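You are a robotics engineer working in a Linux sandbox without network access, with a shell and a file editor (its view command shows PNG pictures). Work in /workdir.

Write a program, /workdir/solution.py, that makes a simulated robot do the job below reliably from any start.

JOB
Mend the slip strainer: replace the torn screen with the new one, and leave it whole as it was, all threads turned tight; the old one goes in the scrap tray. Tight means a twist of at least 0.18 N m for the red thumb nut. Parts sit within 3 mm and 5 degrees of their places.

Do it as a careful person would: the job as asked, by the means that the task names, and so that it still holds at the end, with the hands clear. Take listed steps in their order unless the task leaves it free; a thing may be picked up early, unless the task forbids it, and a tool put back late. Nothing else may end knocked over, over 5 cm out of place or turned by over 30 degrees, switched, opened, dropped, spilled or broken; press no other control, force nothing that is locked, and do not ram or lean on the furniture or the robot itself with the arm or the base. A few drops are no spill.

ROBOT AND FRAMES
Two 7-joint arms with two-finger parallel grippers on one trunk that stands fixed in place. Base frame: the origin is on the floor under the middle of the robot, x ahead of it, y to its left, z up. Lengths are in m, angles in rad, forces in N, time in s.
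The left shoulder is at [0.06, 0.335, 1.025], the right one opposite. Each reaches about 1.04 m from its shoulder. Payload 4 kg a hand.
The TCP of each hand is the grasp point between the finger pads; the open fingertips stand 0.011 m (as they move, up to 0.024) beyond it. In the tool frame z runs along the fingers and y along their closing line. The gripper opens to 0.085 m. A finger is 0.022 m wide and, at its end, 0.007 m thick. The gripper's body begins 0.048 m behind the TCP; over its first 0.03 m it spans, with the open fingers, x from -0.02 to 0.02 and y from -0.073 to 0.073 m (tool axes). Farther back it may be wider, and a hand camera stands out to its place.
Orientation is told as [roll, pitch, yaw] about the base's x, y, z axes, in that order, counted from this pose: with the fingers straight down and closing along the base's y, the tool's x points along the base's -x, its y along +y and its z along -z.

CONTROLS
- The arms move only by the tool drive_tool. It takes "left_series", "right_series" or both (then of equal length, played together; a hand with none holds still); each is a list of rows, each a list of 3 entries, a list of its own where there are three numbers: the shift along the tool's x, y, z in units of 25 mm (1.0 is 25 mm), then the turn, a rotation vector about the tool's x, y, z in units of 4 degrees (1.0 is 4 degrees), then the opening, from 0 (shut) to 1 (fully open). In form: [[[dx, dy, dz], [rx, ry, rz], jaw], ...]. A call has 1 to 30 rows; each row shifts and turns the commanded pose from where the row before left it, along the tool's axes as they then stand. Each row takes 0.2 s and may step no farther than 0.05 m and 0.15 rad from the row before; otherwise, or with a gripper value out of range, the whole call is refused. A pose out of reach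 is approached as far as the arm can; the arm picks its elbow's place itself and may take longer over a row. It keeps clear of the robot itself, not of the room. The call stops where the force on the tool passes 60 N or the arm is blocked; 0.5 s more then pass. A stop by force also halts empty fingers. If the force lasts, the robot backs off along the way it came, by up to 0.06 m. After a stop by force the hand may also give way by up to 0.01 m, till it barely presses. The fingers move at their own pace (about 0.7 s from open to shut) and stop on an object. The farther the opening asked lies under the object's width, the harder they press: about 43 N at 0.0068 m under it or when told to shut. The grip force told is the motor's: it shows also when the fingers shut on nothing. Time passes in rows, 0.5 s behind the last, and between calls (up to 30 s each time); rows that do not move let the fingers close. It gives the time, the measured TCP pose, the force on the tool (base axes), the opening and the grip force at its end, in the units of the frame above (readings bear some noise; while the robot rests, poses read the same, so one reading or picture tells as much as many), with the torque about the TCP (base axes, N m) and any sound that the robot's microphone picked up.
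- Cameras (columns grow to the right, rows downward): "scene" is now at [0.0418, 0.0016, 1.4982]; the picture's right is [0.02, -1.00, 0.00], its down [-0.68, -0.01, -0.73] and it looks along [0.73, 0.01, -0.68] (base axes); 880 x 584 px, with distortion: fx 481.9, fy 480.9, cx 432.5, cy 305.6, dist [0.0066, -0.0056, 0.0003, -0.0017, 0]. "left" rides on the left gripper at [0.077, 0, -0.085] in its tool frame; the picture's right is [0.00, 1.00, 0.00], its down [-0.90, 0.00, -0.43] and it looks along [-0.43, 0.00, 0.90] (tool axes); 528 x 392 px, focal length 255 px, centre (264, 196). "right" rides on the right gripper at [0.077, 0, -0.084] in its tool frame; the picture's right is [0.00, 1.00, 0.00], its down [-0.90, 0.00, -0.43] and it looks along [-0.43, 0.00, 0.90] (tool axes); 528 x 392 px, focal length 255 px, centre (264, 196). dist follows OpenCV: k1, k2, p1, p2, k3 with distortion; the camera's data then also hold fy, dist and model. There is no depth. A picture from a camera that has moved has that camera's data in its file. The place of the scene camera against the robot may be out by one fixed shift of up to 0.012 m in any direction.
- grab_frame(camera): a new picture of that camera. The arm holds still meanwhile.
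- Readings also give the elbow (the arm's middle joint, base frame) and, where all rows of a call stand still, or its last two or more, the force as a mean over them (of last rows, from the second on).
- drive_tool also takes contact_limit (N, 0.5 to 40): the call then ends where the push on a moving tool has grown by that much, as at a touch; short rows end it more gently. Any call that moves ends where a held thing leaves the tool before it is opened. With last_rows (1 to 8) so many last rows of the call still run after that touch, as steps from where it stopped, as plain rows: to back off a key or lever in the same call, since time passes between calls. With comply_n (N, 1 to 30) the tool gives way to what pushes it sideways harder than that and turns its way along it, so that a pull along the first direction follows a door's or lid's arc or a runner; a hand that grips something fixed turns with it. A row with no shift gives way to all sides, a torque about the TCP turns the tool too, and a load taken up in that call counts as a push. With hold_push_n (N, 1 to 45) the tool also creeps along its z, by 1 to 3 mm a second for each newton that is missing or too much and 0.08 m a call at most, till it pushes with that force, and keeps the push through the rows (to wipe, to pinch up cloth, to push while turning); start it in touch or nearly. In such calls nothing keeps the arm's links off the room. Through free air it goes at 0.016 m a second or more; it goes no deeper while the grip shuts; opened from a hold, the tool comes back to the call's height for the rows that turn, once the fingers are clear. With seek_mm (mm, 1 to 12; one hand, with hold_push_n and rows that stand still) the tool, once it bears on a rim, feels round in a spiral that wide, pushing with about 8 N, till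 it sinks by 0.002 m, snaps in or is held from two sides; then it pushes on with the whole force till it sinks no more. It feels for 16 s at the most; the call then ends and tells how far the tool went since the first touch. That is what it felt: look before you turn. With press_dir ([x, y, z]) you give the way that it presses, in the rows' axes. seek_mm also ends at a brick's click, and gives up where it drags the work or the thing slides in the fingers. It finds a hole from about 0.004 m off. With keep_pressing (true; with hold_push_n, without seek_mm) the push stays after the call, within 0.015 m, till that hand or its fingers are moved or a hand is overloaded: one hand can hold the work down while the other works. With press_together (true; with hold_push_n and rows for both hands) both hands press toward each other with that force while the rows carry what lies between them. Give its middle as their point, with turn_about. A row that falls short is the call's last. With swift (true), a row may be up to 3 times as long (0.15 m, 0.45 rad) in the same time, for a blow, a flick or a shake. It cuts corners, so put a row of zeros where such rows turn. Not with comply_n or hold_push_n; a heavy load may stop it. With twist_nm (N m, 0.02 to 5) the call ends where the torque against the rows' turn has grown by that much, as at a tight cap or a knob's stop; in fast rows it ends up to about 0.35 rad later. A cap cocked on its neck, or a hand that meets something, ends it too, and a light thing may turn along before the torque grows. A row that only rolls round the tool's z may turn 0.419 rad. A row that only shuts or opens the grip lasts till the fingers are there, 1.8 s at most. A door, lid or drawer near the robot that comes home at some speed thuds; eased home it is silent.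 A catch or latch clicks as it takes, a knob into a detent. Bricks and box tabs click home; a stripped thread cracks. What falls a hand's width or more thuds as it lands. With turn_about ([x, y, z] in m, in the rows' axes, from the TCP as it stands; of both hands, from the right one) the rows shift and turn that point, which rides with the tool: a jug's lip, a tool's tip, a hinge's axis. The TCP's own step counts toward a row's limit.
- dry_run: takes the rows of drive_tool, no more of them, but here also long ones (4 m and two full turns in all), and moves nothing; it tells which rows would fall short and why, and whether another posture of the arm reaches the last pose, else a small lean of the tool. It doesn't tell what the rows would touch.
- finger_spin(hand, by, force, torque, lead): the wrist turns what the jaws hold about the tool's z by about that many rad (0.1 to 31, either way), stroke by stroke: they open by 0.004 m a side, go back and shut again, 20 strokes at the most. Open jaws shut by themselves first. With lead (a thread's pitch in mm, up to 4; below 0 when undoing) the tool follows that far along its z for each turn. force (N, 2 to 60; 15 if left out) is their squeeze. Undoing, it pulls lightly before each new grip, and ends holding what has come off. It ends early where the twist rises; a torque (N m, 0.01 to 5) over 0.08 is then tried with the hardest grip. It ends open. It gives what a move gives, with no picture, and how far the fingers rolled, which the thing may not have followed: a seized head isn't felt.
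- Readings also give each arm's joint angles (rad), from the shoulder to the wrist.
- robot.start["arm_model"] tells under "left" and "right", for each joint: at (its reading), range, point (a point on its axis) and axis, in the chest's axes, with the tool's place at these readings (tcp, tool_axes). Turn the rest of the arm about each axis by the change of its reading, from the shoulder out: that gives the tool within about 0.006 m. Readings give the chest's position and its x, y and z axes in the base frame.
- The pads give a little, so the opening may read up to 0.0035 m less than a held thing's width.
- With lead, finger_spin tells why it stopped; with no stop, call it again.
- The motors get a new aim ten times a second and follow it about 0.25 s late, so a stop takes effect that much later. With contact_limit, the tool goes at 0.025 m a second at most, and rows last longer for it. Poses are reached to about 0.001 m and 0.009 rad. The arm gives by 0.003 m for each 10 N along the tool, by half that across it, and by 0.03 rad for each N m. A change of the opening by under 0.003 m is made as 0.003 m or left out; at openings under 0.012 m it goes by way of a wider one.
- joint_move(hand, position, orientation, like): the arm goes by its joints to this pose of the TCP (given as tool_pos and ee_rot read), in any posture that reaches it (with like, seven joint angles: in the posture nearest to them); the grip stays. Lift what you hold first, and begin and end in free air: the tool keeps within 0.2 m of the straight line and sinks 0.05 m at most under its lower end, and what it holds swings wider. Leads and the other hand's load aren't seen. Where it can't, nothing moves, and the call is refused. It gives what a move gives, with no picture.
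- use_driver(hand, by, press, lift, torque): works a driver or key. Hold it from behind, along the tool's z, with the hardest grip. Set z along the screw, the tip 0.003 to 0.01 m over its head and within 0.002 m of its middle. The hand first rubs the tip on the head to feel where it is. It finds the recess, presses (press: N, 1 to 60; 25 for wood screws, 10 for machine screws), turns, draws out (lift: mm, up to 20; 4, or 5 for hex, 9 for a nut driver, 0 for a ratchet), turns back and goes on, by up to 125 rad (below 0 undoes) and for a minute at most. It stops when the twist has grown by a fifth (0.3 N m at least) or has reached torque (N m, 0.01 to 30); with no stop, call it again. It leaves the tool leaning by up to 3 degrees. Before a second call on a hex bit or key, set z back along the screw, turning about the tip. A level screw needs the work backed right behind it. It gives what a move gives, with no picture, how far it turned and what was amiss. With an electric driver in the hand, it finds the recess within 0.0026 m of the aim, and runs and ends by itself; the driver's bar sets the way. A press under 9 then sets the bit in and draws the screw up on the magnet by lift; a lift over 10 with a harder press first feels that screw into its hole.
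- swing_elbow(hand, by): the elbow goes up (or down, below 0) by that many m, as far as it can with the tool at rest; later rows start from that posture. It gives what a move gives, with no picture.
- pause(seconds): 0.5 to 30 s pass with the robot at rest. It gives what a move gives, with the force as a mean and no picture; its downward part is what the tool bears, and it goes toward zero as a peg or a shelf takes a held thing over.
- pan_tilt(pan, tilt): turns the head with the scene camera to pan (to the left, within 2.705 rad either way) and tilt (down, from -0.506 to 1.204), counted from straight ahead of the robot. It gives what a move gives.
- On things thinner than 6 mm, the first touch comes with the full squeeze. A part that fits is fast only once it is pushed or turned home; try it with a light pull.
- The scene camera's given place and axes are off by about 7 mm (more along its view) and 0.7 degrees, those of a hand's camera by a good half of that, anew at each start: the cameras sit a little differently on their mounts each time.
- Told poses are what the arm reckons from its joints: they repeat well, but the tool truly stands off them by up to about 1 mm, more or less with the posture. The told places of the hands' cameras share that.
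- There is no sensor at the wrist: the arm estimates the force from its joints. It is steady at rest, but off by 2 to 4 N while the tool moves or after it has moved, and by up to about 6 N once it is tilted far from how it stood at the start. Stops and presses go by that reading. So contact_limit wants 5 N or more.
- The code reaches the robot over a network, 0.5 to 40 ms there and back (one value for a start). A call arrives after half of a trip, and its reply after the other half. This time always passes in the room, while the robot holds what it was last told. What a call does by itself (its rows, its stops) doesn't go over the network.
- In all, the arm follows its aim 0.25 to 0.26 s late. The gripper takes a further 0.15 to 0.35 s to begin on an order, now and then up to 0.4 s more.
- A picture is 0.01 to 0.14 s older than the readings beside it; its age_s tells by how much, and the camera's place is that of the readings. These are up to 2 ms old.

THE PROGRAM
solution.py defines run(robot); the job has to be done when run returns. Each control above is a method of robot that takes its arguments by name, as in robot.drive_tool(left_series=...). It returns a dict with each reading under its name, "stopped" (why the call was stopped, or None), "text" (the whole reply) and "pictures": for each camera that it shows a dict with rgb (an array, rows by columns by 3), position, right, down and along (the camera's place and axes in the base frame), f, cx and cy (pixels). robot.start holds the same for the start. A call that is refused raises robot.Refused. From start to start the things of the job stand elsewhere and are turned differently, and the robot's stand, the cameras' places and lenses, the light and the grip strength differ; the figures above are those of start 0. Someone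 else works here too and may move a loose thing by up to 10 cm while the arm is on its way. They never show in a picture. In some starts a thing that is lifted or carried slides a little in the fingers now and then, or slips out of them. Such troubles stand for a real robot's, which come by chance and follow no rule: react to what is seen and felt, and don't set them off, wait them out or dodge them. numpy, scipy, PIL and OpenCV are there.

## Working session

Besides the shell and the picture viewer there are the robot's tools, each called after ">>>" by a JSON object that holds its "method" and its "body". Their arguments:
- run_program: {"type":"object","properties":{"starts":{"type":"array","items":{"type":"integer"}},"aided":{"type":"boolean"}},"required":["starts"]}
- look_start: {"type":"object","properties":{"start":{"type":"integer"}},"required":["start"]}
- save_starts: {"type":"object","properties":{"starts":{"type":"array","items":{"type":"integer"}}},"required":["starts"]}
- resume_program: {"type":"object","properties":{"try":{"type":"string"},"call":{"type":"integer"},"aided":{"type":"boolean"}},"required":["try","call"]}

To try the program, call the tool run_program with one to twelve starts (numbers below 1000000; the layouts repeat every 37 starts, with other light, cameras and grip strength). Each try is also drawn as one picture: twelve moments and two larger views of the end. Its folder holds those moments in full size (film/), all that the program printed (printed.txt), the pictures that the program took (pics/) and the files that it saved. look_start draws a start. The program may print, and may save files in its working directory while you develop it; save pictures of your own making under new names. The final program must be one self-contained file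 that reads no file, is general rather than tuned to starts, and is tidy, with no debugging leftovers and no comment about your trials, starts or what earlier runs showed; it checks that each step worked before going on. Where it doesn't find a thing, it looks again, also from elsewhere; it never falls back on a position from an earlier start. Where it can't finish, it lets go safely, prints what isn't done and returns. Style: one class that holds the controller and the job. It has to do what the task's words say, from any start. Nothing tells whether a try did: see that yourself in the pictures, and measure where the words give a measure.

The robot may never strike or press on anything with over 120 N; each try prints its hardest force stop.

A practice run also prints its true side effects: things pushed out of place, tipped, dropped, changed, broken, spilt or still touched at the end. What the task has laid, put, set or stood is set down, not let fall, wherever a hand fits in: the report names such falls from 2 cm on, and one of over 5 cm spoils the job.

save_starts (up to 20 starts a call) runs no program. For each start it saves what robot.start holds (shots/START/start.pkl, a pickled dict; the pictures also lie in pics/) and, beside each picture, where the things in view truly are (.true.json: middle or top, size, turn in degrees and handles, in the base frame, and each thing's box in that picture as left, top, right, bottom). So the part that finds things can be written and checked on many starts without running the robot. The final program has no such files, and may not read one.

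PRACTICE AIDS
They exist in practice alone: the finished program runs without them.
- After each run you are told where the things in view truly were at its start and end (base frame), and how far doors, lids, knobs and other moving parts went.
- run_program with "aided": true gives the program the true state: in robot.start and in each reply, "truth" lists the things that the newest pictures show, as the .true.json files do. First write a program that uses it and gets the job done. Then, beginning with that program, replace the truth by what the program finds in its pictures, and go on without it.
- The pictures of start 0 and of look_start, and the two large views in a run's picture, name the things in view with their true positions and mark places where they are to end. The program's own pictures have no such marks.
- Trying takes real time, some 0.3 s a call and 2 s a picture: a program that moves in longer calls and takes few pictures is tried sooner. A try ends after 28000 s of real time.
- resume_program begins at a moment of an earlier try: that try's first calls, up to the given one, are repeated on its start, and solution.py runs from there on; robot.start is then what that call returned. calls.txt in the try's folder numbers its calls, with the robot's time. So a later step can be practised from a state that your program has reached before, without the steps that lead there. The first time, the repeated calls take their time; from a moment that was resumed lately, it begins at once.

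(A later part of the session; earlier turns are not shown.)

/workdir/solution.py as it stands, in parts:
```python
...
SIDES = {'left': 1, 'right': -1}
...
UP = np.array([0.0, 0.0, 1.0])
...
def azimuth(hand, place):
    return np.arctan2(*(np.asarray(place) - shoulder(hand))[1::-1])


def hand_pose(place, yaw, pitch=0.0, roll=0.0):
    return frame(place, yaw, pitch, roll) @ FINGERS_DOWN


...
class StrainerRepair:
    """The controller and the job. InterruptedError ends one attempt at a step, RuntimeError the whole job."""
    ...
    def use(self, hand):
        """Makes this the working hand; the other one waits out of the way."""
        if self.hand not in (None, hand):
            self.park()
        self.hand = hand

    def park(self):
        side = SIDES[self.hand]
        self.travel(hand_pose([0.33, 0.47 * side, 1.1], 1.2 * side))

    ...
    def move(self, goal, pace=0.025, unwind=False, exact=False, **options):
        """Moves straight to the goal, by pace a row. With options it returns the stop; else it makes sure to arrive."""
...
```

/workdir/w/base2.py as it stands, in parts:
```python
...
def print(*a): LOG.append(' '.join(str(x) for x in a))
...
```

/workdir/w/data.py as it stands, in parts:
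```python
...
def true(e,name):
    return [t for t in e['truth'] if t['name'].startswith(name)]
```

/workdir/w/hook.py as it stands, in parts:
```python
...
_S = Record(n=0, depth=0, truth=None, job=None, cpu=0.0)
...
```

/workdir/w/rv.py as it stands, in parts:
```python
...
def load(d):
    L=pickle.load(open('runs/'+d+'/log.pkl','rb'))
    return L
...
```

```bash
cd /workdir; cat > w/exp1.py <<'E'


def run(robot):
    j = StrainerRepair(robot)
    for hand in SIDES:
        j.use(hand)
    j.park()
    k = int(abs(robot.start['left_tool_pos'][0]) * 1e4 + abs(robot.start['right_tool_pos'][1]) * 1e4) % 2
    out = open('exp.txt', 'w')
    for hand, xy in (('left', (0.42, -0.12)), ('right', (0.42, -0.02))):
        j.use(hand)
        place = np.array([*xy, 0.82])
        for wind in (0, 0.4, 0.8, 1.2, 1.6, 2.0, -0.4, -0.8, -1.2, -1.6, -2.0):
            yaw = azimuth(hand, place) + np.pi + wind * SIDES[hand]
            line = '%s %.1f' % (hand[0], wind)
            for pitch, z in ((0, 0.06), (1.02, 0.0), (0, 0.06), (-0.55, 0.0)):
                goal = hand_pose(place + z * UP, yaw, pitch)
                t, n = j.state['time_s'], _S.n
                try:
                    j.move(goal, unwind=True)
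                    ok = ''
                except InterruptedError as e:
                    ok = 'FAIL '
                if pitch:
                    q = j.state[hand + '_joint angles']
                    line += ' | %s%.0fs/%d q %s el %.2f' % (ok, j.state['time_s'] - t, _S.n - n, np.round(q[2:], 1).tolist(), j.state[hand + '_elbow'][2])
                elif ok:
                    line += ' BACKFAIL'
            print(line, file=out, flush=True)
        j.move(hand_pose(place + 0.25 * UP, azimuth(hand, place) + np.pi), unwind=True)
    j.park()
E
cat w/main.py w/hook.py w/exp1.py > solution.py; python3 -c "import solution"; grep -h "mend scrap top" /dev/null; python3 - <<'E'
import json
for s in range(37):
    t=json.load(open(f'/workdir/shots/{s}/pics/000_scene.true.json'))['things']
    r=[x for x in t if x['name']=='square rod']
    if r and r[0]['centre'][0]>0.69: print(s,end=' ')
E
```

```text
30 
```

```bash
cd /workdir && ls && ls w && cat w/build.sh && wc -l w/main.py && cat w/exp1.py
```

```text
log.txt
pics
runs
shots
solution.py
start0
w
a.png
b.png
base0.py
base1.py
base2.py
build.sh
data.py
dv.py
ed.py
exp1.py
hook.py
ik.py
main.py
main_v1.py
mont.py
rv.py
sum.py
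t1.py
t10.py
t11.py
t2.py
t3.py
t4.py
t5.py
t6.py
t7.py
t8.py
t9.py
vis.py
#!/bin/bash
cd /workdir
if [ "$1" = final ]; then cp w/main.py solution.py; else cat w/main.py w/hook.py > solution.py; fi
python3 -c "import solution" && rm -f log.txt && echo built
1190 w/main.py


def run(robot):
    j = StrainerRepair(robot)
    for hand in SIDES:
        j.use(hand)
    j.park()
    k = int(abs(robot.start['left_tool_pos'][0]) * 1e4 + abs(robot.start['right_tool_pos'][1]) * 1e4) % 2
    out = open('exp.txt', 'w')
    for hand, xy in (('left', (0.42, -0.12)), ('right', (0.42, -0.02))):
        j.use(hand)
        place = np.array([*xy, 0.82])
        for wind in (0, 0.4, 0.8, 1.2, 1.6, 2.0, -0.4, -0.8, -1.2, -1.6, -2.0):
            yaw = azimuth(hand, place) + np.pi + wind * SIDES[hand]
            line = '%s %.1f' % (hand[0], wind)
            for pitch, z in ((0, 0.06), (1.02, 0.0), (0, 0.06), (-0.55, 0.0)):
                goal = hand_pose(place + z * UP, yaw, pitch)
                t, n = j.state['time_s'], _S.n
                try:
                    j.move(goal, unwind=True)
                    ok = ''
                except InterruptedError as e:
                    ok = 'FAIL '
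                if pitch:
                    q = j.state[hand + '_joint angles']
                    line += ' | %s%.0fs/%d q %s el %.2f' % (ok, j.state['time_s'] - t, _S.n - n, np.round(q[2:], 1).tolist(), j.state[hand + '_elbow'][2])
                elif ok:
                    line += ' BACKFAIL'
            print(line, file=out, flush=True)
        j.move(hand_pose(place + 0.25 * UP, azimuth(hand, place) + np.pi), unwind=True)
    j.park()
```

```bash
cd /workdir && sed -n 1,420p w/main.py
```

```text
"""Mends the slip strainer: thumb nuts and brush bridge off, torn screen into the scrap tray, new screen in,
bridge and nuts back on. Parts are found by fitting their outlines to the camera pictures; every grasp is
planned against the arms' reach and a height map of the table, and every step is checked by eye or by feel."""
from types import SimpleNamespace as Record

import cv2
import numpy as np
from scipy.spatial.transform import Rotation

# The robot
SIDES = {'left': 1, 'right': -1}
FINGERS_DOWN = np.diag([-1.0, 1.0, -1.0, 1.0])
FULL_OPENING = 0.085
WRIST_TO_TCP = 0.3095
EASY_REACH, FULL_REACH = 0.70, 0.731
MOUNT_SIGMA = {'left': [0.003, 0.003, 0.008, 0.007, 0.007, 0.007], 'right': [0.003, 0.003, 0.008, 0.007, 0.007, 0.007],
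               'scene': [0.009, 0.009, 0.014, 0.013, 0.013, 0.013]}

# The table and its map
TABLE = 0.74
TABLE_CHROMA = np.array([-0.24, -0.17])
CELL = 0.005
CELLS = np.stack(np.meshgrid(np.arange(0.3, 1.15, CELL), np.arange(-0.65, 0.75, CELL), indexing='ij'), -1)
LOWEST_STRANGER, TALLEST_STRANGER = 0.06, 0.28

# The strainer; heights count from the table
STUD_SPAN = 0.085
SCREEN_SEAT, BRIDGE_SEAT, NUT_SEAT, NUT_LEAD_IN = 0.087, 0.128, 0.136, 0.007
TRAY_FLOOR = 0.004
THREAD_PITCH_MM = 1.25
RUNNING_TORQUE, TIGHTENING_TORQUE, LOOSENING_TORQUE = 0.08, 0.4, 0.6

UP = np.array([0.0, 0.0, 1.0])
HOPELESS = 30.0


# Geometry

def frame(place=(0, 0, 0), yaw=0.0, pitch=0.0, roll=0.0):
    pose = np.eye(4)
    pose[:3, :3] = Rotation.from_euler('xyz', [roll, pitch, yaw]).as_matrix()
    pose[:3, 3] = place
    return pose


def apply(pose, points):
    return np.asarray(points) @ pose[:3, :3].T + pose[:3, 3]


def shifted(pose, shift):
    new = pose.copy()
    new[:3, 3] += shift
    return new


def nudged(pose, step, axes=np.eye(3)):
    """The pose shifted by step[:3] and turned about its own origin by step[3:], in the given axes."""
    new = shifted(pose, axes @ step[:3])
    new[:3, :3] = Rotation.from_rotvec(axes @ step[3:]).as_matrix() @ pose[:3, :3]
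    return new


def distance(first, second):
    return np.linalg.norm(first[:3, 3] - second[:3, 3])


def turn(first, second):
    return np.arccos(np.clip((np.trace(first[:3, :3].T @ second[:3, :3]) - 1) / 2, -1, 1))


def lean(pose):
    return np.arccos(np.clip(pose[2, 2], -1, 1))


def heading(pose):
    return np.arctan2(pose[1, 0], pose[0, 0])


def wrap(angle):
    return (angle + np.pi) % (2 * np.pi) - np.pi


def twin_nearest(pose, other, symmetry):
    """Of the poses that look alike, turned about their own z by multiples of symmetry, the one nearest the other."""
    angle = heading(np.linalg.inv(pose) @ other)
    return pose @ frame(yaw=round(angle / symmetry) * symmetry if symmetry else angle)


def ramp(value, zero, one):
    return np.clip((value - zero) / (one - zero), 0, 1)


def steps(limit, step):
    return np.arange(-round(limit / step), round(limit / step) + 1) * step


def circle(radius, z, sides=48, x=0.0, phase=0.0):
    angle = np.arange(sides) * 2 * np.pi / sides + phase
    return np.c_[x + radius * np.cos(angle), radius * np.sin(angle), np.full(sides, z)]


def rectangle(length, width, corner, z):
    arc = circle(corner, z, 24, phase=np.pi / 24)
    return arc + np.sign(arc) * [length / 2 - corner, width / 2 - corner, 0]


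def prism(outline, bottom):
    return np.vstack([outline, outline * [1, 1, 0] + bottom * UP])


def block(*sections):
    """The corners of a solid between two level rectangles, each given as (x from, x to, y from, y to, z)."""
    return np.array([(x, y, z) for x0, x1, y0, y1, z in sections for x in (x0, x1) for y in (y0, y1)])


# The arm and the gripper

def shoulder(hand):
    return np.array([0.06, 0.335 * SIDES[hand], 1.025])


def azimuth(hand, place):
    return np.arctan2(*(np.asarray(place) - shoulder(hand))[1::-1])


def hand_pose(place, yaw, pitch=0.0, roll=0.0):
    return frame(place, yaw, pitch, roll) @ FINGERS_DOWN


def wrist_offset(hand, tool):
    return tool[:3, 3] - WRIST_TO_TCP * tool[:3, 2] - shoulder(hand)


def middle_yaw(hand, place):
    """The hand's yaw over that place with the last joint in the middle of its range."""
    return azimuth(hand, place) + SIDES[hand] * (np.pi - 0.3)


def hand_angles(tool, near_yaw):
    """Yaw, pitch and roll of a hand pose, the yaw within half a turn of near_yaw."""
    roll, pitch, yaw = Rotation.from_matrix((tool @ FINGERS_DOWN)[:3, :3]).as_euler('xyz')
    return np.array([near_yaw + wrap(yaw - near_yaw), pitch, roll])


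def within_reach(hand, tool, reach=FULL_REACH):
    """The pose, drawn level toward the shoulder as far as the arm needs."""
    offset = wrist_offset(hand, tool)
    allowed = np.sqrt(max(reach ** 2 - offset[2] ** 2, 0.01))
    return shifted(tool, offset * [1, 1, 0] * min(allowed / np.linalg.norm(offset[:2]) - 1, 0))


def finger_tip(width):
    """How far the fingertips stand beyond the TCP at this opening."""
    return np.sqrt(0.0568 ** 2 - (width / 2 - 0.0054) ** 2) - 0.0325


def finger_solids(width):
    """The fingers, their links and the palm at this opening, in the tool frame."""
    half, tip = width / 2, finger_tip(width)
    finger = [block((-0.011, 0.011, half, half + 0.008, tip), (-0.011, 0.011, half, half + 0.008, tip - 0.038)),
              block((-0.011, 0.011, half + 0.004, half + 0.013, tip - 0.018),
                    (-0.014, 0.014, half + 0.002, half + 0.027, tip - 0.047)),
              block((-0.02, 0.02, half + 0.001, half + 0.013, tip - 0.045), (-0.02, 0.02, 0.007, 0.02, -0.085)),
              block((-0.014, 0.014, half + 0.012, half + 0.03, tip - 0.044), (-0.014, 0.014, 0.045, 0.073, -0.092))]
    palm = block((-0.038, 0.038, -0.045, 0.045, -0.08), (-0.038, 0.038, -0.045, 0.045, -0.085))
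    return finger + [solid * [1, -1, 1] for solid in finger] + [palm]


def gripper_points(width):
    """Points throughout the gripper, its camera and the wrist, in the tool frame."""
    camera = block((0.05, 0.105, -0.025, 0.025, -0.072), (0.04, 0.115, -0.025, 0.025, -0.125))
    wrist = block((-0.045, 0.045, -0.045, 0.045, -0.13), (-0.045, 0.075, -0.05, 0.05, -0.22))
    mix = np.array([[1, 0], [2 / 3, 1 / 3], [1 / 3, 2 / 3], [0, 1]])
    return np.vstack([np.kron(mix, np.kron(mix, mix)) @ solid for solid in finger_solids(width) + [camera, wrist]])


# The parts. A part's features are outlines to look for: the silhouette of a 'solid' or what shows through a
# 'hole', with the colour on its inner side (None for any edge). Its grasps are tool poses in its own frame.

def feature(kind, colour, *loops):
    return Record(kind=kind, colour=colour, loops=loops)


def make_part(name, features, solids, foot=0.0, symmetry=np.pi, **handling):
    return Record(name=name, features=features, solids=solids, foot=foot, symmetry=symmetry, pose=None, seat=None,
                  **handling)


def pinch(point, yaw, pitch, depth):
    """The grasp whose pads, leaning by pitch, reach that deep below the point."""
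    tool = hand_pose(point, yaw, pitch)
    along = (depth - 0.011 * abs(np.sin(pitch))) / np.cos(pitch)
    return shifted(tool, (along - 0.0235) * tool[:3, 2])


def make_stand():
    plate = rectangle(0.2088, 0.1291, 0.0129, 0.0067)
    posts = [prism(circle(0.008, 0.142, 8, x), 0) for x in (-STUD_SPAN, STUD_SPAN)]
    return make_part('strainer stand', [feature('solid', 'teal', prism(plate, 0))],
                     [prism(plate, 0), prism(circle(0.0575, 0.075, 16), 0)] + posts)


def make_tray():
    rim = rectangle(0.168, 0.168, 0.0092, 0.0274)
    wall = block((0.08, 0.084, -0.084, 0.084, 0), (0.08, 0.084, -0.084, 0.084, 0.028))
    return make_part('scrap tray', [feature('solid', 'red', rim, rectangle(0.16, 0.16, 0.0092, 0))],
                     [prism(rim * [1, 1, 0.15], 0)] + [apply(frame(yaw=k * np.pi / 2), wall) for k in range(4)],
                     symmetry=np.pi / 2)


def make_screen(name, colour):
    outer, inner = circle(0.0575, 0.02), circle(0.0533, 0.02)
    features = [feature('solid', colour, prism(outer, -0.0113), circle(0.0512, -0.02)),
                feature('hole', colour, inner, circle(0.0488, -0.016)),
                feature('solid', None, outer), feature('solid', 'darker', inner)]
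    grasps = [frame(yaw=angle) @ pinch([0.0554, 0, 0.02], yaw, pitch, 0.024) for angle in np.arange(24) * np.pi / 12
              for yaw in (-np.pi / 2, np.pi / 2) for pitch in (0.0, 0.3, 0.45, 0.6, 0.8)]
    return make_part(name, features, [prism(circle(0.0575, 0.02, 24), -0.02)], foot=0.02, symmetry=0.0, grasps=grasps,
                     width=(0.002, 0.009), opening=0.022, lift=0.09, hover=0.038, entry=0.018)


def make_bridge():
    bar = rectangle(0.198, 0.0268, 0.0084, 0)
    knob = np.vstack([prism(circle(0.0124, 0.0226, 24), 0.009), circle(0.0104, 0.0246, 24)])
    arm, brush = (block((-0.0055, 0.0055, -0.0437, 0.0437, -0.0392), (-0.0055, 0.0055, -0.0437, 0.0437, z))
                  for z in (-0.0472, -0.056))
    features = [feature('solid', 'grey', prism(bar, -0.002)), feature('solid', 'black', knob),
                feature('solid', 'wood', arm)]
    for x in (-STUD_SPAN, STUD_SPAN):
        features += [feature('hole', 'grey', circle(0.0053, 0, 16, x), circle(0.0053, -0.002, 16, x)),
                     feature('solid', None, circle(0.0053, 0, 16, x))]
    grasps = [pinch([0, 0, -0.003], yaw, pitch, 0.021) for yaw in (0, np.pi) for pitch in (0.0, 0.25, 0.45, 0.6)]
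    return make_part('brush bridge', features, [prism(bar, -0.006), knob, brush, brush[:, [1, 0, 2]]], foot=0.056,
                     grasps=grasps, width=(0.022, 0.034), opening=0.047, lift=0.085, hover=0.06, entry=0.034)


def make_nut(name):
    top = circle(0.0148, 0.008, 8)
    features = [feature('solid', 'red', prism(top, -0.0026)), feature('solid', None, top),
                feature('solid', 'darker', circle(0.00415, 0.008, 8))]
    grasps = [pinch([0, 0, 0.002], yaw, pitch, 0.008) for yaw in np.arange(8) * np.pi / 4 for pitch in (0.0, 0.3, 0.55)]
    return make_part(name, features, [prism(top, -0.008)], foot=0.008, symmetry=np.pi / 4, grasps=grasps,
                     width=(0.022, 0.034), opening=0.045, lift=0.02, hover=0.03, entry=0.013)


def assembly(stand, parts):
    """The stand with these parts on their seats, as one thing to look for."""
    features = stand.features + [feature(item.kind, item.colour, *[apply(part.seat, loop) for loop in item.loops])
                                 for part in parts for item in part.features[:1]]
    return make_part('strainer', features, stand.solids)


# Pictures

def colour_maps(rgb):
    """For each material, how much each pixel looks like it. The table serves as the white balance."""
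    image = cv2.GaussianBlur(rgb.astype(np.float32), (0, 0), 0.7)
    log = np.log(image + 8)
    chroma = np.dstack([log[..., 0] - log[..., 1], log[..., 2] - log[..., 1]])
    light = image.max(axis=2)
    cast, level = np.array([0.0, -0.03]), 160.0
    for radius in (0.16, 0.1, 0.06):
        table = (np.linalg.norm(chroma - TABLE_CHROMA - cast, axis=2) < radius) & (light > 70)
        if table.sum() > 2000:
            cast, level = np.median(chroma[table], axis=0) - TABLE_CHROMA, float(np.median(light[table]))
    a, b = np.moveaxis(chroma - cast.astype(np.float32), 2, 0)
    hue, strength, lit = np.degrees(np.arctan2(b, a)), np.hypot(a, b), ramp(light, 15, 30)
    vivid = ramp(strength - 0.2 * ramp(light / level, 0.9, 0.45), 0.33, 0.45)

    def near(middle, spread):
        return ramp(np.abs((hue - middle + 180) % 360 - 180), spread + 8, spread) * lit

    return {'red': near(-14, 20) * ramp(strength, 0.3, 0.6),
            'green': near(-150, 13) * vivid,
            'yellow': near(-84, 12) * ramp(strength, 0.25, 0.55),
            'wood': near(-74, 14) * ramp(strength, 0.15, 0.28) * ramp(strength, 1.0, 0.7),
            'teal': near(176, 14) * ramp(strength, 0.12, 0.25),
            'grey': ramp(np.maximum(strength * 0.7, -a - 0.7 * b - 0.03), 0.22, 0.12),
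            'black': ramp(light, 70, 40),
            'darker': -1.5 * np.log(image.sum(axis=2) + 20),
            'table': near(-140, 18) * ramp(-a, 0.12, 0.18) * (1 - vivid)}


def make_view(picture, mount, fingers=()):
    """A picture with its camera's pose, its colour maps and a mask of what the fingers leave clear."""
    given = np.eye(4)
    given[:3] = np.c_[picture['right'], picture['down'], picture['along'], picture['position']]
    view = Record(pose=given @ mount, image=picture['rgb'].astype(np.float32), maps=colour_maps(picture['rgb']),
                  focal=np.array([picture['f'], picture.get('fy', picture['f'])]), dist=picture.get('dist'),
                  centre=np.array([picture['cx'], picture['cy']]) - 0.5)
    clear = np.ones(view.image.shape[:2], np.uint8)
    for corners in fingers:
        cv2.fillConvexPoly(clear, cv2.convexHull(project(view, corners).astype(np.int32)), 0)
    view.clear = cv2.erode(clear, np.ones((5, 5), np.uint8), borderValue=0).astype(np.float32)
    return view


def project(view, points, camera=None):
    camera = view.pose if camera is None else camera
    local = (points - camera[:3, 3]) @ camera[:3, :3]
    plane = np.clip(local[..., :2] / np.maximum(local[..., 2:], 0.005), -8, 8)
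    if view.dist is not None:
        k1, k2, p1, p2 = view.dist[:4]
        x, y = np.moveaxis(np.clip(plane, -1.3, 1.3), -1, 0)
        r2 = x * x + y * y
        plane = plane + np.stack([x * r2 * (k1 + k2 * r2) + 2 * p1 * x * y + p2 * (r2 + 2 * x * x),
                                  y * r2 * (k1 + k2 * r2) + 2 * p2 * x * y + p1 * (r2 + 2 * y * y)], -1)
    return plane * view.focal + view.centre


def sample(layer, pixels):
    grid = pixels.astype(np.float32).reshape(len(pixels), -1, 2)
    return cv2.remap(layer, grid, None, cv2.INTER_LINEAR).reshape(pixels.shape[:-1] + layer.shape[2:])


def silhouette(view, pose, corners):
    """Points along the silhouette of a convex solid, in its own frame, and their outward normals in the picture."""
    pixels = project(view, apply(pose, corners))
    first = cv2.convexHull(pixels.astype(np.float32), returnPoints=False).ravel()
    second = np.roll(first, -1)
    sides = pixels[second] - pixels[first]
    lengths = np.linalg.norm(sides, axis=1) + 1e-9
    ends = np.cumsum(lengths)
    count = int(np.clip(ends[-1] / 2, 16, 300))
    along = (np.arange(count) + 0.5) * ends[-1] / count
    side = np.searchsorted(ends, along)
    rest = ((ends[side] - along) / lengths[side])[:, None]
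    points = corners[first[side]] * rest + corners[second[side]] * (1 - rest)
    return points, sides[side][:, ::-1] * [1, -1] / lengths[side, None]


def outline(view, pose, item):
    """Points along a feature's outline and their normals, which point away from the material."""
    if item.kind == 'solid':
        return silhouette(view, pose, np.vstack(item.loops))
    points, normals = [], []
    for loop, other in (item.loops, item.loops[::-1]):
        rim, outward = silhouette(view, pose, loop)
        window = project(view, apply(pose, other)).astype(np.float32)
        shows = [cv2.pointPolygonTest(window, tuple(pixel), False) > 0 for pixel in project(view, apply(pose, rim))]
        points.append(rim[shows])
        normals.append(-outward[shows])
    return np.vstack(points), np.vstack(normals)


def find_edges(view, pixels, normals, colour, span):
    """Along each normal, the offset of the likeliest edge of that colour within span pixels, and its weight."""
    offsets = np.arange(-span - 3, span + 3.1, 0.5)
    line = pixels[:, None] + offsets[:, None] * normals[:, None]
    sideways = normals[:, None, ::-1] * [1, -1]
    profile = sum(sample(view.image, line + k * sideways) for k in (-1, 0, 1)) / 3

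    def at(values, shift):
        return values[:, 6 + shift:len(offsets) - 6 + shift]

    slope = np.linalg.norm(profile[:, 2:] - profile[:, :-2], axis=2)
    before, here, after = (at(slope, k) for k in (-2, -1, 0))
    contrast = np.linalg.norm(at(profile, 3) - at(profile, -3), axis=2) / (np.linalg.norm(at(profile, 0), axis=2) + 60)
    weight = (here >= before) * (here > after) * ramp(contrast, 0.04, 0.14) * ramp(here, 3, 8)
    weight = weight * at(sample(view.clear, line), 0)
    if colour:
        evidence = sample(view.maps[colour], line)
        weight = weight * ramp(at(evidence, -3) + at(evidence, -5) - at(evidence, 3) - at(evidence, 5), 0.2, 1.2)
    sharpest = here / (cv2.dilate(here, np.ones((1, 11), np.uint8)) + 1e-6)
    row = np.arange(len(pixels))
    best = np.argmax(weight * sharpest * np.exp(-0.7 * (offsets[6:-6] / span) ** 2), axis=1)
    before, here, after = before[row, best], here[row, best], after[row, best]
    fraction = np.clip((after - before) / np.maximum(2 * (2 * here - before - after), 1e-6), -0.5, 0.5)
    return offsets[6 + best] + 0.5 * fraction, weight[row, best]


def guess(part, pose, sigma, axes=np.eye(3)):
    """A pose to be refined; sigma bounds its three shifts and three turns in the given axes."""
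    return Record(part=part, pose=pose, sigma=np.array(sigma, float), axes=axes)


def match_edges(views, guesses, poses, span):
    """Pairs the outline points that each view shows with edges in its picture."""
    matches = []
    for v, view in enumerate(views):
        for g, (item, pose) in enumerate(zip(guesses, poses)):
            for line in item.part.features:
                points, normals = outline(view, pose, line)
                if len(points) and (line.colour or span <= 4):
                    pixels = project(view, apply(pose, points))
                    shows = sample(view.clear, pixels) > 0.9
                    if shows.any():
                        points, normals, pixels = points[shows], normals[shows], pixels[shows]
                        offset, weight = find_edges(view, pixels, normals, line.colour, span)
                        matches.append(Record(view=v, guess=g, points=points, normals=normals, weight=weight,
                                              edge=pixels + offset[:, None] * normals))
    return matches


def fit(views, guesses, spans=(8, 5, 3, 2, 2), mount_sigma=(0,) * 6):
    """Moves the guesses, and with mount_sigma the camera on its mount, until the outlines lie on the pictures'
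    edges. Rates each guess and returns the camera's correction."""
    sigma = np.concatenate([item.sigma for item in guesses] + [mount_sigma])
    free = np.flatnonzero(sigma)
    starts, cameras = [item.pose for item in guesses], [view.pose for view in views]
    x = np.zeros(len(sigma))

    def placed(values):
        moves = values.reshape(-1, 6)
        correction = nudged(np.eye(4), moves[-1])
        return ([nudged(start, move, item.axes) for start, move, item in zip(starts, moves, guesses)],
                [camera @ correction for camera in cameras])

    def misses(values):
        poses, eyes = placed(values)
        return np.concatenate([((project(views[m.view], apply(poses[m.guess], m.points), eyes[m.view]) - m.edge)
                                * m.normals).sum(axis=1) for m in matches])

    for span in spans:
        matches = match_edges(views, guesses, placed(x)[0], span)
        if not matches:
            break
        weights = np.concatenate([m.weight for m in matches])
        base, miss = x.copy(), misses(x)
        jacobian = np.stack([(misses(x + 1e-5 * np.eye(len(x))[k]) - miss) / 1e-5 * sigma[k] for k in free], axis=1)
```

```bash
cd /workdir && sed -n 420,800p w/main.py
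```

```text
        jacobian = np.stack([(misses(x + 1e-5 * np.eye(len(x))[k]) - miss) / 1e-5 * sigma[k] for k in free], axis=1)
        for scale in np.geomspace(span, max(span / 6, 0.4), 8):
            left = miss + jacobian @ ((x - base)[free] / sigma[free])
            trust = 0.3 * weights / (1 + (left / scale) ** 2) ** 2 / max(scale, 1)
            normal = jacobian.T @ (jacobian * trust[:, None]) + np.eye(len(free))
            x[free] -= sigma[free] * np.linalg.solve(normal, jacobian.T @ (trust * left) + x[free] / sigma[free])
        for view, eye in zip(views, placed(x)[1]):
            view.pose = eye
    for item, pose in zip(guesses, placed(x)[0]):
        item.pose = twin_nearest(pose, item.pose, item.part.symmetry)
        rate(views, item)
    return nudged(np.eye(4), x[-6:])


def rate(views, item):
    """Sets how well the pictures bear a guess out. Hidden stretches of outline count neither for nor against it."""
    found = denied = total = 0.0
    for view in views:
        for line in item.part.features:
            points, normals = outline(view, item.pose, line)
            if not len(points):
                continue
            pixels = project(view, apply(item.pose, points))
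            hit, any_edge = (weight * (np.abs(offset) < 1.3) for offset, weight in
                             (find_edges(view, pixels, normals, colour, 2) for colour in (line.colour, None)))
            found, total = found + hit.sum(), total + len(points)
            if line.colour not in (None, 'darker'):
                against = np.maximum(sample(view.maps['table'], pixels - 2.5 * normals),
                                     0.5 * (1 - any_edge) * sample(view.maps[line.colour], pixels + 2.5 * normals))
                denied += ((1 - hit) * against * sample(view.clear, pixels)).sum()
    item.seen, item.agreement = found / max(total, 1), found / (found + denied + 1)
    item.merit = item.seen * item.agreement ** 2
    item.good = found > 14 and item.seen > 0.14 and item.agreement > 0.7


def scan(view, part, poses, shifts, step, count=4):
    """The few best of all these poses, each moved by each shift, by the colours on either side of their outlines."""
    peaks = []
    for pose in poses:
        score = np.zeros(len(shifts))
        lines = [line for line in part.features if line.colour not in (None, 'darker')]
        outlines = [outline(view, pose, line) for line in lines]
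        thin = max(sum(len(points) for points, _ in outlines) // 70, 1)
        for line, (points, normals) in zip(lines, outlines):
            if len(points):
                points, across = apply(pose, points[::thin]), step * normals[::thin] @ view.pose[:3, :2].T
                for block_start in range(0, len(shifts), 5000):
                    batch = slice(block_start, block_start + 5000)
                    inner, outer = (project(view, shifts[batch, None] + points + k * across) for k in (-1, 1))
                    contrast = sample(view.maps[line.colour], inner) - sample(view.maps[line.colour], outer)
                    score[batch] += (contrast * sample(view.clear, inner) * sample(view.clear, outer)).sum(axis=1)
        score *= thin / max(sum(len(points) for points, _ in outlines), 1)
        for _ in range(count):
            best = np.argmax(score)
            peaks.append((score[best], shifted(pose, shifts[best])))
            score[np.linalg.norm(shifts - shifts[best], axis=1) < 0.02] = -1
    chosen = []
    for score, pose in sorted(peaks, key=lambda peak: -peak[0]):
        if score > 0.08 and len(chosen) < count and all(distance(pose, other) > 0.015 or turn(pose, other) > 0.2
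                                                        for other in chosen):
            chosen.append(pose)
    return chosen


def best_fit(views, guesses, spans):
    """The best borne out of these rival guesses, or None. The first one wins a close contest."""
    for item in guesses:
        fit(views, [item], spans)
    best = max(guesses, key=lambda item: item.merit * (1.15 if item is guesses[0] else 1), default=None)
    return best if best and best.good else None


def cell_of(points):
    index = np.round((points[..., :2] - CELLS[0, 0]) / CELL).astype(int)
    return tuple(np.moveaxis(np.clip(index, 0, np.array(CELLS.shape[:2]) - 1), -1, 0))


def footprint(corners):
    mask = np.zeros(CELLS.shape[:2], np.uint8)
    cv2.fillConvexPoly(mask, cv2.convexHull(np.stack(cell_of(corners)[::-1], axis=1).astype(np.int32)), 1)
    return mask


def widened(layer, radius):
    size = 2 * round(radius / CELL) + 1
    return cv2.dilate(layer, cv2.getStructuringElement(cv2.MORPH_ELLIPSE, (size, size)))


class StrainerRepair:
    """The controller and the job. InterruptedError ends one attempt at a step, RuntimeError the whole job."""

    def __init__(self, robot):
        self.robot = robot
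        self.state = dict(robot.start)
        self.opening = {hand: FULL_OPENING for hand in SIDES}
        self.mounts = {camera: np.eye(4) for camera in MOUNT_SIGMA}
        self.hand = None
        self.load, self.hold = None, None
        self.ceiling = np.full(CELLS.shape[:2], TALLEST_STRANGER, np.float32)
        self.stand, self.tray, self.bridge = make_stand(), make_tray(), make_bridge()
        self.torn, self.new = make_screen('torn screen', 'yellow'), make_screen('new screen', 'green')
        self.nuts = [make_nut('first thumb nut'), make_nut('second thumb nut')]
        self.parts = [self.stand, self.tray, self.bridge, self.torn, self.new] + self.nuts
        self.torn.seat = self.new.seat = frame(SCREEN_SEAT * UP)
        self.bridge.seat = frame(BRIDGE_SEAT * UP)
        for nut, x in zip(self.nuts, (-STUD_SPAN, STUD_SPAN)):
            nut.seat = frame([x, 0, NUT_SEAT])
        self.mounted = [self.torn, self.bridge] + self.nuts

    # The job

    def run(self):
        first, second = self.nuts
        job = [('find the parts', self.survey),
               ('take off the first thumb nut', lambda: self.take_off(first)),
               ('take off the second thumb nut', lambda: self.take_off(second)),
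               ('lift off the brush bridge', lambda: self.transfer(self.bridge, 'table')),
               ('put the torn screen in the scrap tray', lambda: self.transfer(self.torn, 'tray')),
               ('fit the new screen', lambda: self.transfer(self.new, 'seat')),
               ('put the brush bridge back', lambda: self.transfer(self.bridge, 'seat')),
               ('tighten the second thumb nut', lambda: self.put_on(second)),
               ('tighten the first thumb nut', lambda: self.put_on(first)),
               ('check the result', self.inspect)]
        try:
            while job:
                job[0][1]()
                job.pop(0)
            print('The strainer is mended and the torn screen lies in the scrap tray.')
        except (RuntimeError, InterruptedError, self.robot.Refused) as trouble:
            print(f'Stopped: {trouble}. Not done: {"; ".join(name for name, _ in job)}.')
        self.withdraw()

    def survey(self):
        """Finds the parts, calibrates the three cameras on the strainer and maps the table."""
        for hand in SIDES:
            self.use(hand)
        self.park()
        strainer = assembly(self.stand, self.mounted)
        for pan, tilt in ((0.08, 0.82), (-0.3, 0.82), (0.45, 0.82), (0.08, 0.6)):
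            self.call('pan_tilt', pan=pan, tilt=tilt)
            overview = self.look('scene')
            if found := self.search([overview], strainer, frame([0.68, 0.05, TABLE]), (0.24, 0.45)):
                break
        else:
            raise RuntimeError('the strainer is nowhere to be seen')
        self.move_stand(found.pose)
        views = [view for hand in SIDES for view in self.calibrate(hand, strainer)]
        self.align(overview)
        for view in views + [overview]:
            self.chart(view)
        for part in (self.tray, self.new):
            if found := self.search([overview], part, frame([0.7, 0, TABLE + part.foot]), (0.26, 0.55)):
                part.pose = found.pose
            else:
                self.find(part)
        for part in self.parts:
            self.ceiling[widened(footprint(apply(part.pose, np.vstack(part.solids))), 0.015) > 0] = 0

    def take_off(self, nut):
        """Spins a thumb nut off its stud and sets it on the table."""
        self.persist(nut, lambda: nut not in self.mounted or self.unscrew(nut), 'does not come off')
        if self.load:
            self.transfer(nut, 'table')

    def put_on(self, nut):
        """Sets a thumb nut on its stud and spins it down until it is tight."""
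        def attempt():
            if nut not in self.mounted:
                self.transfer(nut, 'seat')
            if self.run_down(nut):
                return self.tighten(nut)
            self.take_off(nut)
            return False

        self.persist(nut, attempt, 'does not go tight')

    def transfer(self, part, destination):
        """Brings a part to its 'seat', the 'tray' or the 'table'."""
        def attempt():
            goal = destination if self.load is part else self.pick(part, destination)
            return self.place(part, goal) == destination and self.has_arrived(part, destination)

        self.persist(part, attempt, f'could not be brought to the {destination}')
        if destination == 'seat':
            self.mounted.append(part)

    def persist(self, part, attempt, failure):
        """Repeats the attempt until it returns true; after a mishap the part is first looked for anew."""
        for _ in range(7):
            try:
                if attempt():
                    return
            except InterruptedError as trouble:
                print(f'Trying again: {trouble}.')
                if self.load is None:
                    self.find(part)
        raise RuntimeError(f'the {part.name} {failure}')

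    def inspect(self):
        """Looks the tray and the finished strainer over."""
        self.find(self.torn)
        self.find(self.tray)
        if not self.has_arrived(self.torn, 'tray'):
            self.transfer(self.torn, 'tray')
        for part in [self.new, self.bridge] + self.nuts:
            self.find(part)
            if distance(part.pose, self.stand.pose @ part.seat) > 0.004:
                raise RuntimeError(f'the {part.name} is not in its place')

    def withdraw(self):
        """Sets down whatever is still held and takes the hand away."""
        for action in (lambda: self.load and self.place(self.load, 'table'), self.park):
            try:
                action()
            except (RuntimeError, InterruptedError, self.robot.Refused) as trouble:
                print(f'While withdrawing: {trouble}.')

    # Threads

    def unscrew(self, nut):
        """Spins the nut up its stud until it comes off in the fingers. Returns whether it did."""
        for _ in range(6):
            self.straddle(nut)
            if 'come off' in self.spin(-1, 30, LOOSENING_TORQUE)[0]:
                self.grip(0.0)
                self.take_over(nut, FINGERS_DOWN @ frame(-0.019 * UP))
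                return True
        return False

    def run_down(self, nut):
        """Spins the nut down lightly until it binds. Returns whether it then lies on the bridge."""
        bound = False
        for _ in range(7):
            self.straddle(nut)
            if bound:
                return nut.pose[2, 3] < TABLE + NUT_SEAT + 0.002
            bound = 'twist' in self.spin(1, 25, RUNNING_TORQUE)[0]
        return False

    def tighten(self, nut):
        """Turns the nut on until a fresh grip meets the tightening torque at once. Returns whether it did."""
        for turns in range(5):
            stop, rolled = self.spin(1, 25, TIGHTENING_TORQUE)
            self.straddle(nut)
            if turns and 'torque asked' in stop and rolled < 1.0:
                return nut.pose[2, 3] < TABLE + NUT_SEAT + 0.002
        return False

    def spinning_pose(self, nut):
        """The hand upright over the nut's stud, its fingertips just short of the nut's underside."""
        seat = apply(self.stand.pose, nut.seat[:3, 3])
        place = np.array([*(seat[:2] + nut.pose[:2, 3]) / 2, np.clip(nut.pose[2, 3], seat[2], seat[2] + 0.01) + 0.018])
        return hand_pose(place, middle_yaw(self.hand, place))

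    def straddle(self, nut):
        """Centres the open fingers of the nearer hand on a nut that is on its stud, with the wrist unwound."""
        for _ in range(5):
            self.use(self.nearer_hand(nut.pose[:3, 3], 0.01))
            goal = self.spinning_pose(nut)
            around = distance(goal, self.tool()) < 0.008
            if around:
                self.opening[self.hand] = nut.opening
                self.move(goal, unwind=True)
            else:
                self.travel(shifted(goal, nut.hover * UP), nut.opening)
            self.sight_on_stud(nut)
            if distance(goal, self.spinning_pose(nut)) < (0.006 if around else 0.02):
                goal = self.spinning_pose(nut)
                self.move(shifted(goal, (self.tool() - goal)[2, 3] * UP), exact=True)
                self.lower(goal)
                if around:
                    return
        raise InterruptedError(f'the {nut.name} does not stay where it was seen')

    def sight_on_stud(self, nut):
        """Measures where the stand is and how high the nut stands on its stud."""
        view = self.look()
        self.track_stand([view])
        seat = self.stand.pose @ nut.seat
        found = best_fit([view], [guess(nut, seat @ frame(z * UP, yaw), [0.0007, 0.0007, 0.004, 0, 0, 0.3])
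                                  for z in (0.001, 0.006) for yaw in steps(np.pi / 12, np.pi / 12)], (6, 4, 3, 2))
        if not found:
            raise InterruptedError(f'the {nut.name} is not on its stud')
        nut.pose = found.pose

    def spin(self, sense, force, torque):
        """One run of strokes on a nut; returns why it stopped and how far the fingers rolled."""
        reply = self.call('finger_spin', hand=self.hand, by=31 * sense, force=force, torque=torque,
                          lead=THREAD_PITCH_MM * sense)
        self.opening[self.hand] = self.width()
        rolled = reply['text'].partition('fingers rolled:')[2].split()
        return reply['stopped'] or '', abs(float(rolled[0])) if rolled else 0.0

    # Picking and placing

    def has_arrived(self, part, destination):
        if destination == 'table':
            return True
        if destination == 'tray':
            return np.abs(apply(np.linalg.inv(self.tray.pose), part.pose[:3, 3])).max() < 0.035
        seat = self.seat(part)
        askew = abs(wrap(2 * (heading(part.pose) - heading(seat)))) / 2 if part is self.bridge else 0
        slack = 0.1 if part in self.nuts else 0.04
        return distance(part.pose, seat) < 0.003 and lean(part.pose) < slack and askew < 0.04

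    def pick(self, part, destination):
        """Grasps a part so that it can go on to its destination, else to the table. Returns which of the two."""
        for _ in range(5):
            plan = self.plan(part, destination) or self.plan(part, 'table')
            if not plan:
                raise InterruptedError(f'no hand can take the {part.name} where it lies')
            self.use(plan.hand)
            if self.close_in(part, plan.grasp):
                self.grip(0.0)
                self.take_over(part, np.linalg.inv(self.tool()) @ part.pose)
                return plan.destination
        raise InterruptedError(f'the {part.name} does not stay where it was seen')

    def take_over(self, part, hold):
        """Makes the part the hand's load, provided that the fingers have shut on it."""
        if not part.width[0] < self.width() < part.width[1]:
            self.grip(part.opening)
            self.move(shifted(self.tool(), part.hover * UP), pace=0.01)
            raise InterruptedError(f'the fingers missed the {part.name}')
        if part in self.mounted:
            self.mounted.remove(part)
        self.load, self.hold = part, hold

    def close_in(self, part, grasp):
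        """Comes down to the grasp in stages, looking at each. False if the part turns out to lie elsewhere."""
        planned = part.pose
        self.travel(within_reach(self.hand, shifted(part.pose @ grasp, (part.hover + 0.06) * UP)), part.opening)
        for height in (part.hover, 0.0, None):
            before = part.pose
            if not self.track(part, self.look()):
                raise InterruptedError(f'the {part.name} is not where it was')
            if distance(part.pose, planned) > 0.02 or turn(part.pose, planned) > 0.45:
                return False
            if height is None:
                return distance(part.pose, before) < 0.004
            if height:
                self.move(shifted(part.pose @ grasp, height * UP), pace=0.015, exact=True)
            else:
                self.move(shifted(part.pose @ grasp, part.hover * UP), exact=True)
                self.lower(part.pose @ grasp)

    def place(self, part, destination):
        """Carries the held part to its destination, or to the table if it can't go there as it is held,
        sets it down by touch and looks where it has ended up. Returns where it went."""
        self.move(shifted(self.tool(), min(part.entry + 0.005, part.lift) * UP), pace=0.006)
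        self.watch_load()
        for attempt in range(4):
            cost, goal = self.choose_goal(part, destination, self.hand, np.linalg.inv(self.hold))
            if destination != 'table' and (cost >= HOPELESS or attempt == 3):
                destination = 'table'
                cost, goal = self.choose_goal(part, destination, self.hand, np.linalg.inv(self.hold))
            if self.set_down(part, destination, goal):
                break
        part.pose = self.tool() @ self.hold
        self.load = None
        self.grip(part.opening)
        self.move(shifted(self.tool(), part.hover * UP), pace=0.01)
        view = self.look()
        if destination == 'seat':
            self.track_stand([view])
        if not self.track(part, view):
            raise InterruptedError(f'the {part.name} is not where it was set down')
        return destination

    def set_down(self, part, destination, goal):
        """Lowers the held part onto the goal. False, with the part lifted again, if it doesn't get there."""
        base = {'seat': self.stand, 'tray': self.tray, 'table': Record(pose=np.eye(4))}[destination]
        relative = np.linalg.inv(base.pose) @ goal
        entry = part.entry if destination == 'seat' else 0.012

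        def aim(height):
            return shifted(base.pose @ relative, height * UP) @ np.linalg.inv(self.hold)

        self.travel(within_reach(self.hand, aim(part.lift if destination == 'seat' else 0.05)))
        views = []
        for _ in range(4):
```

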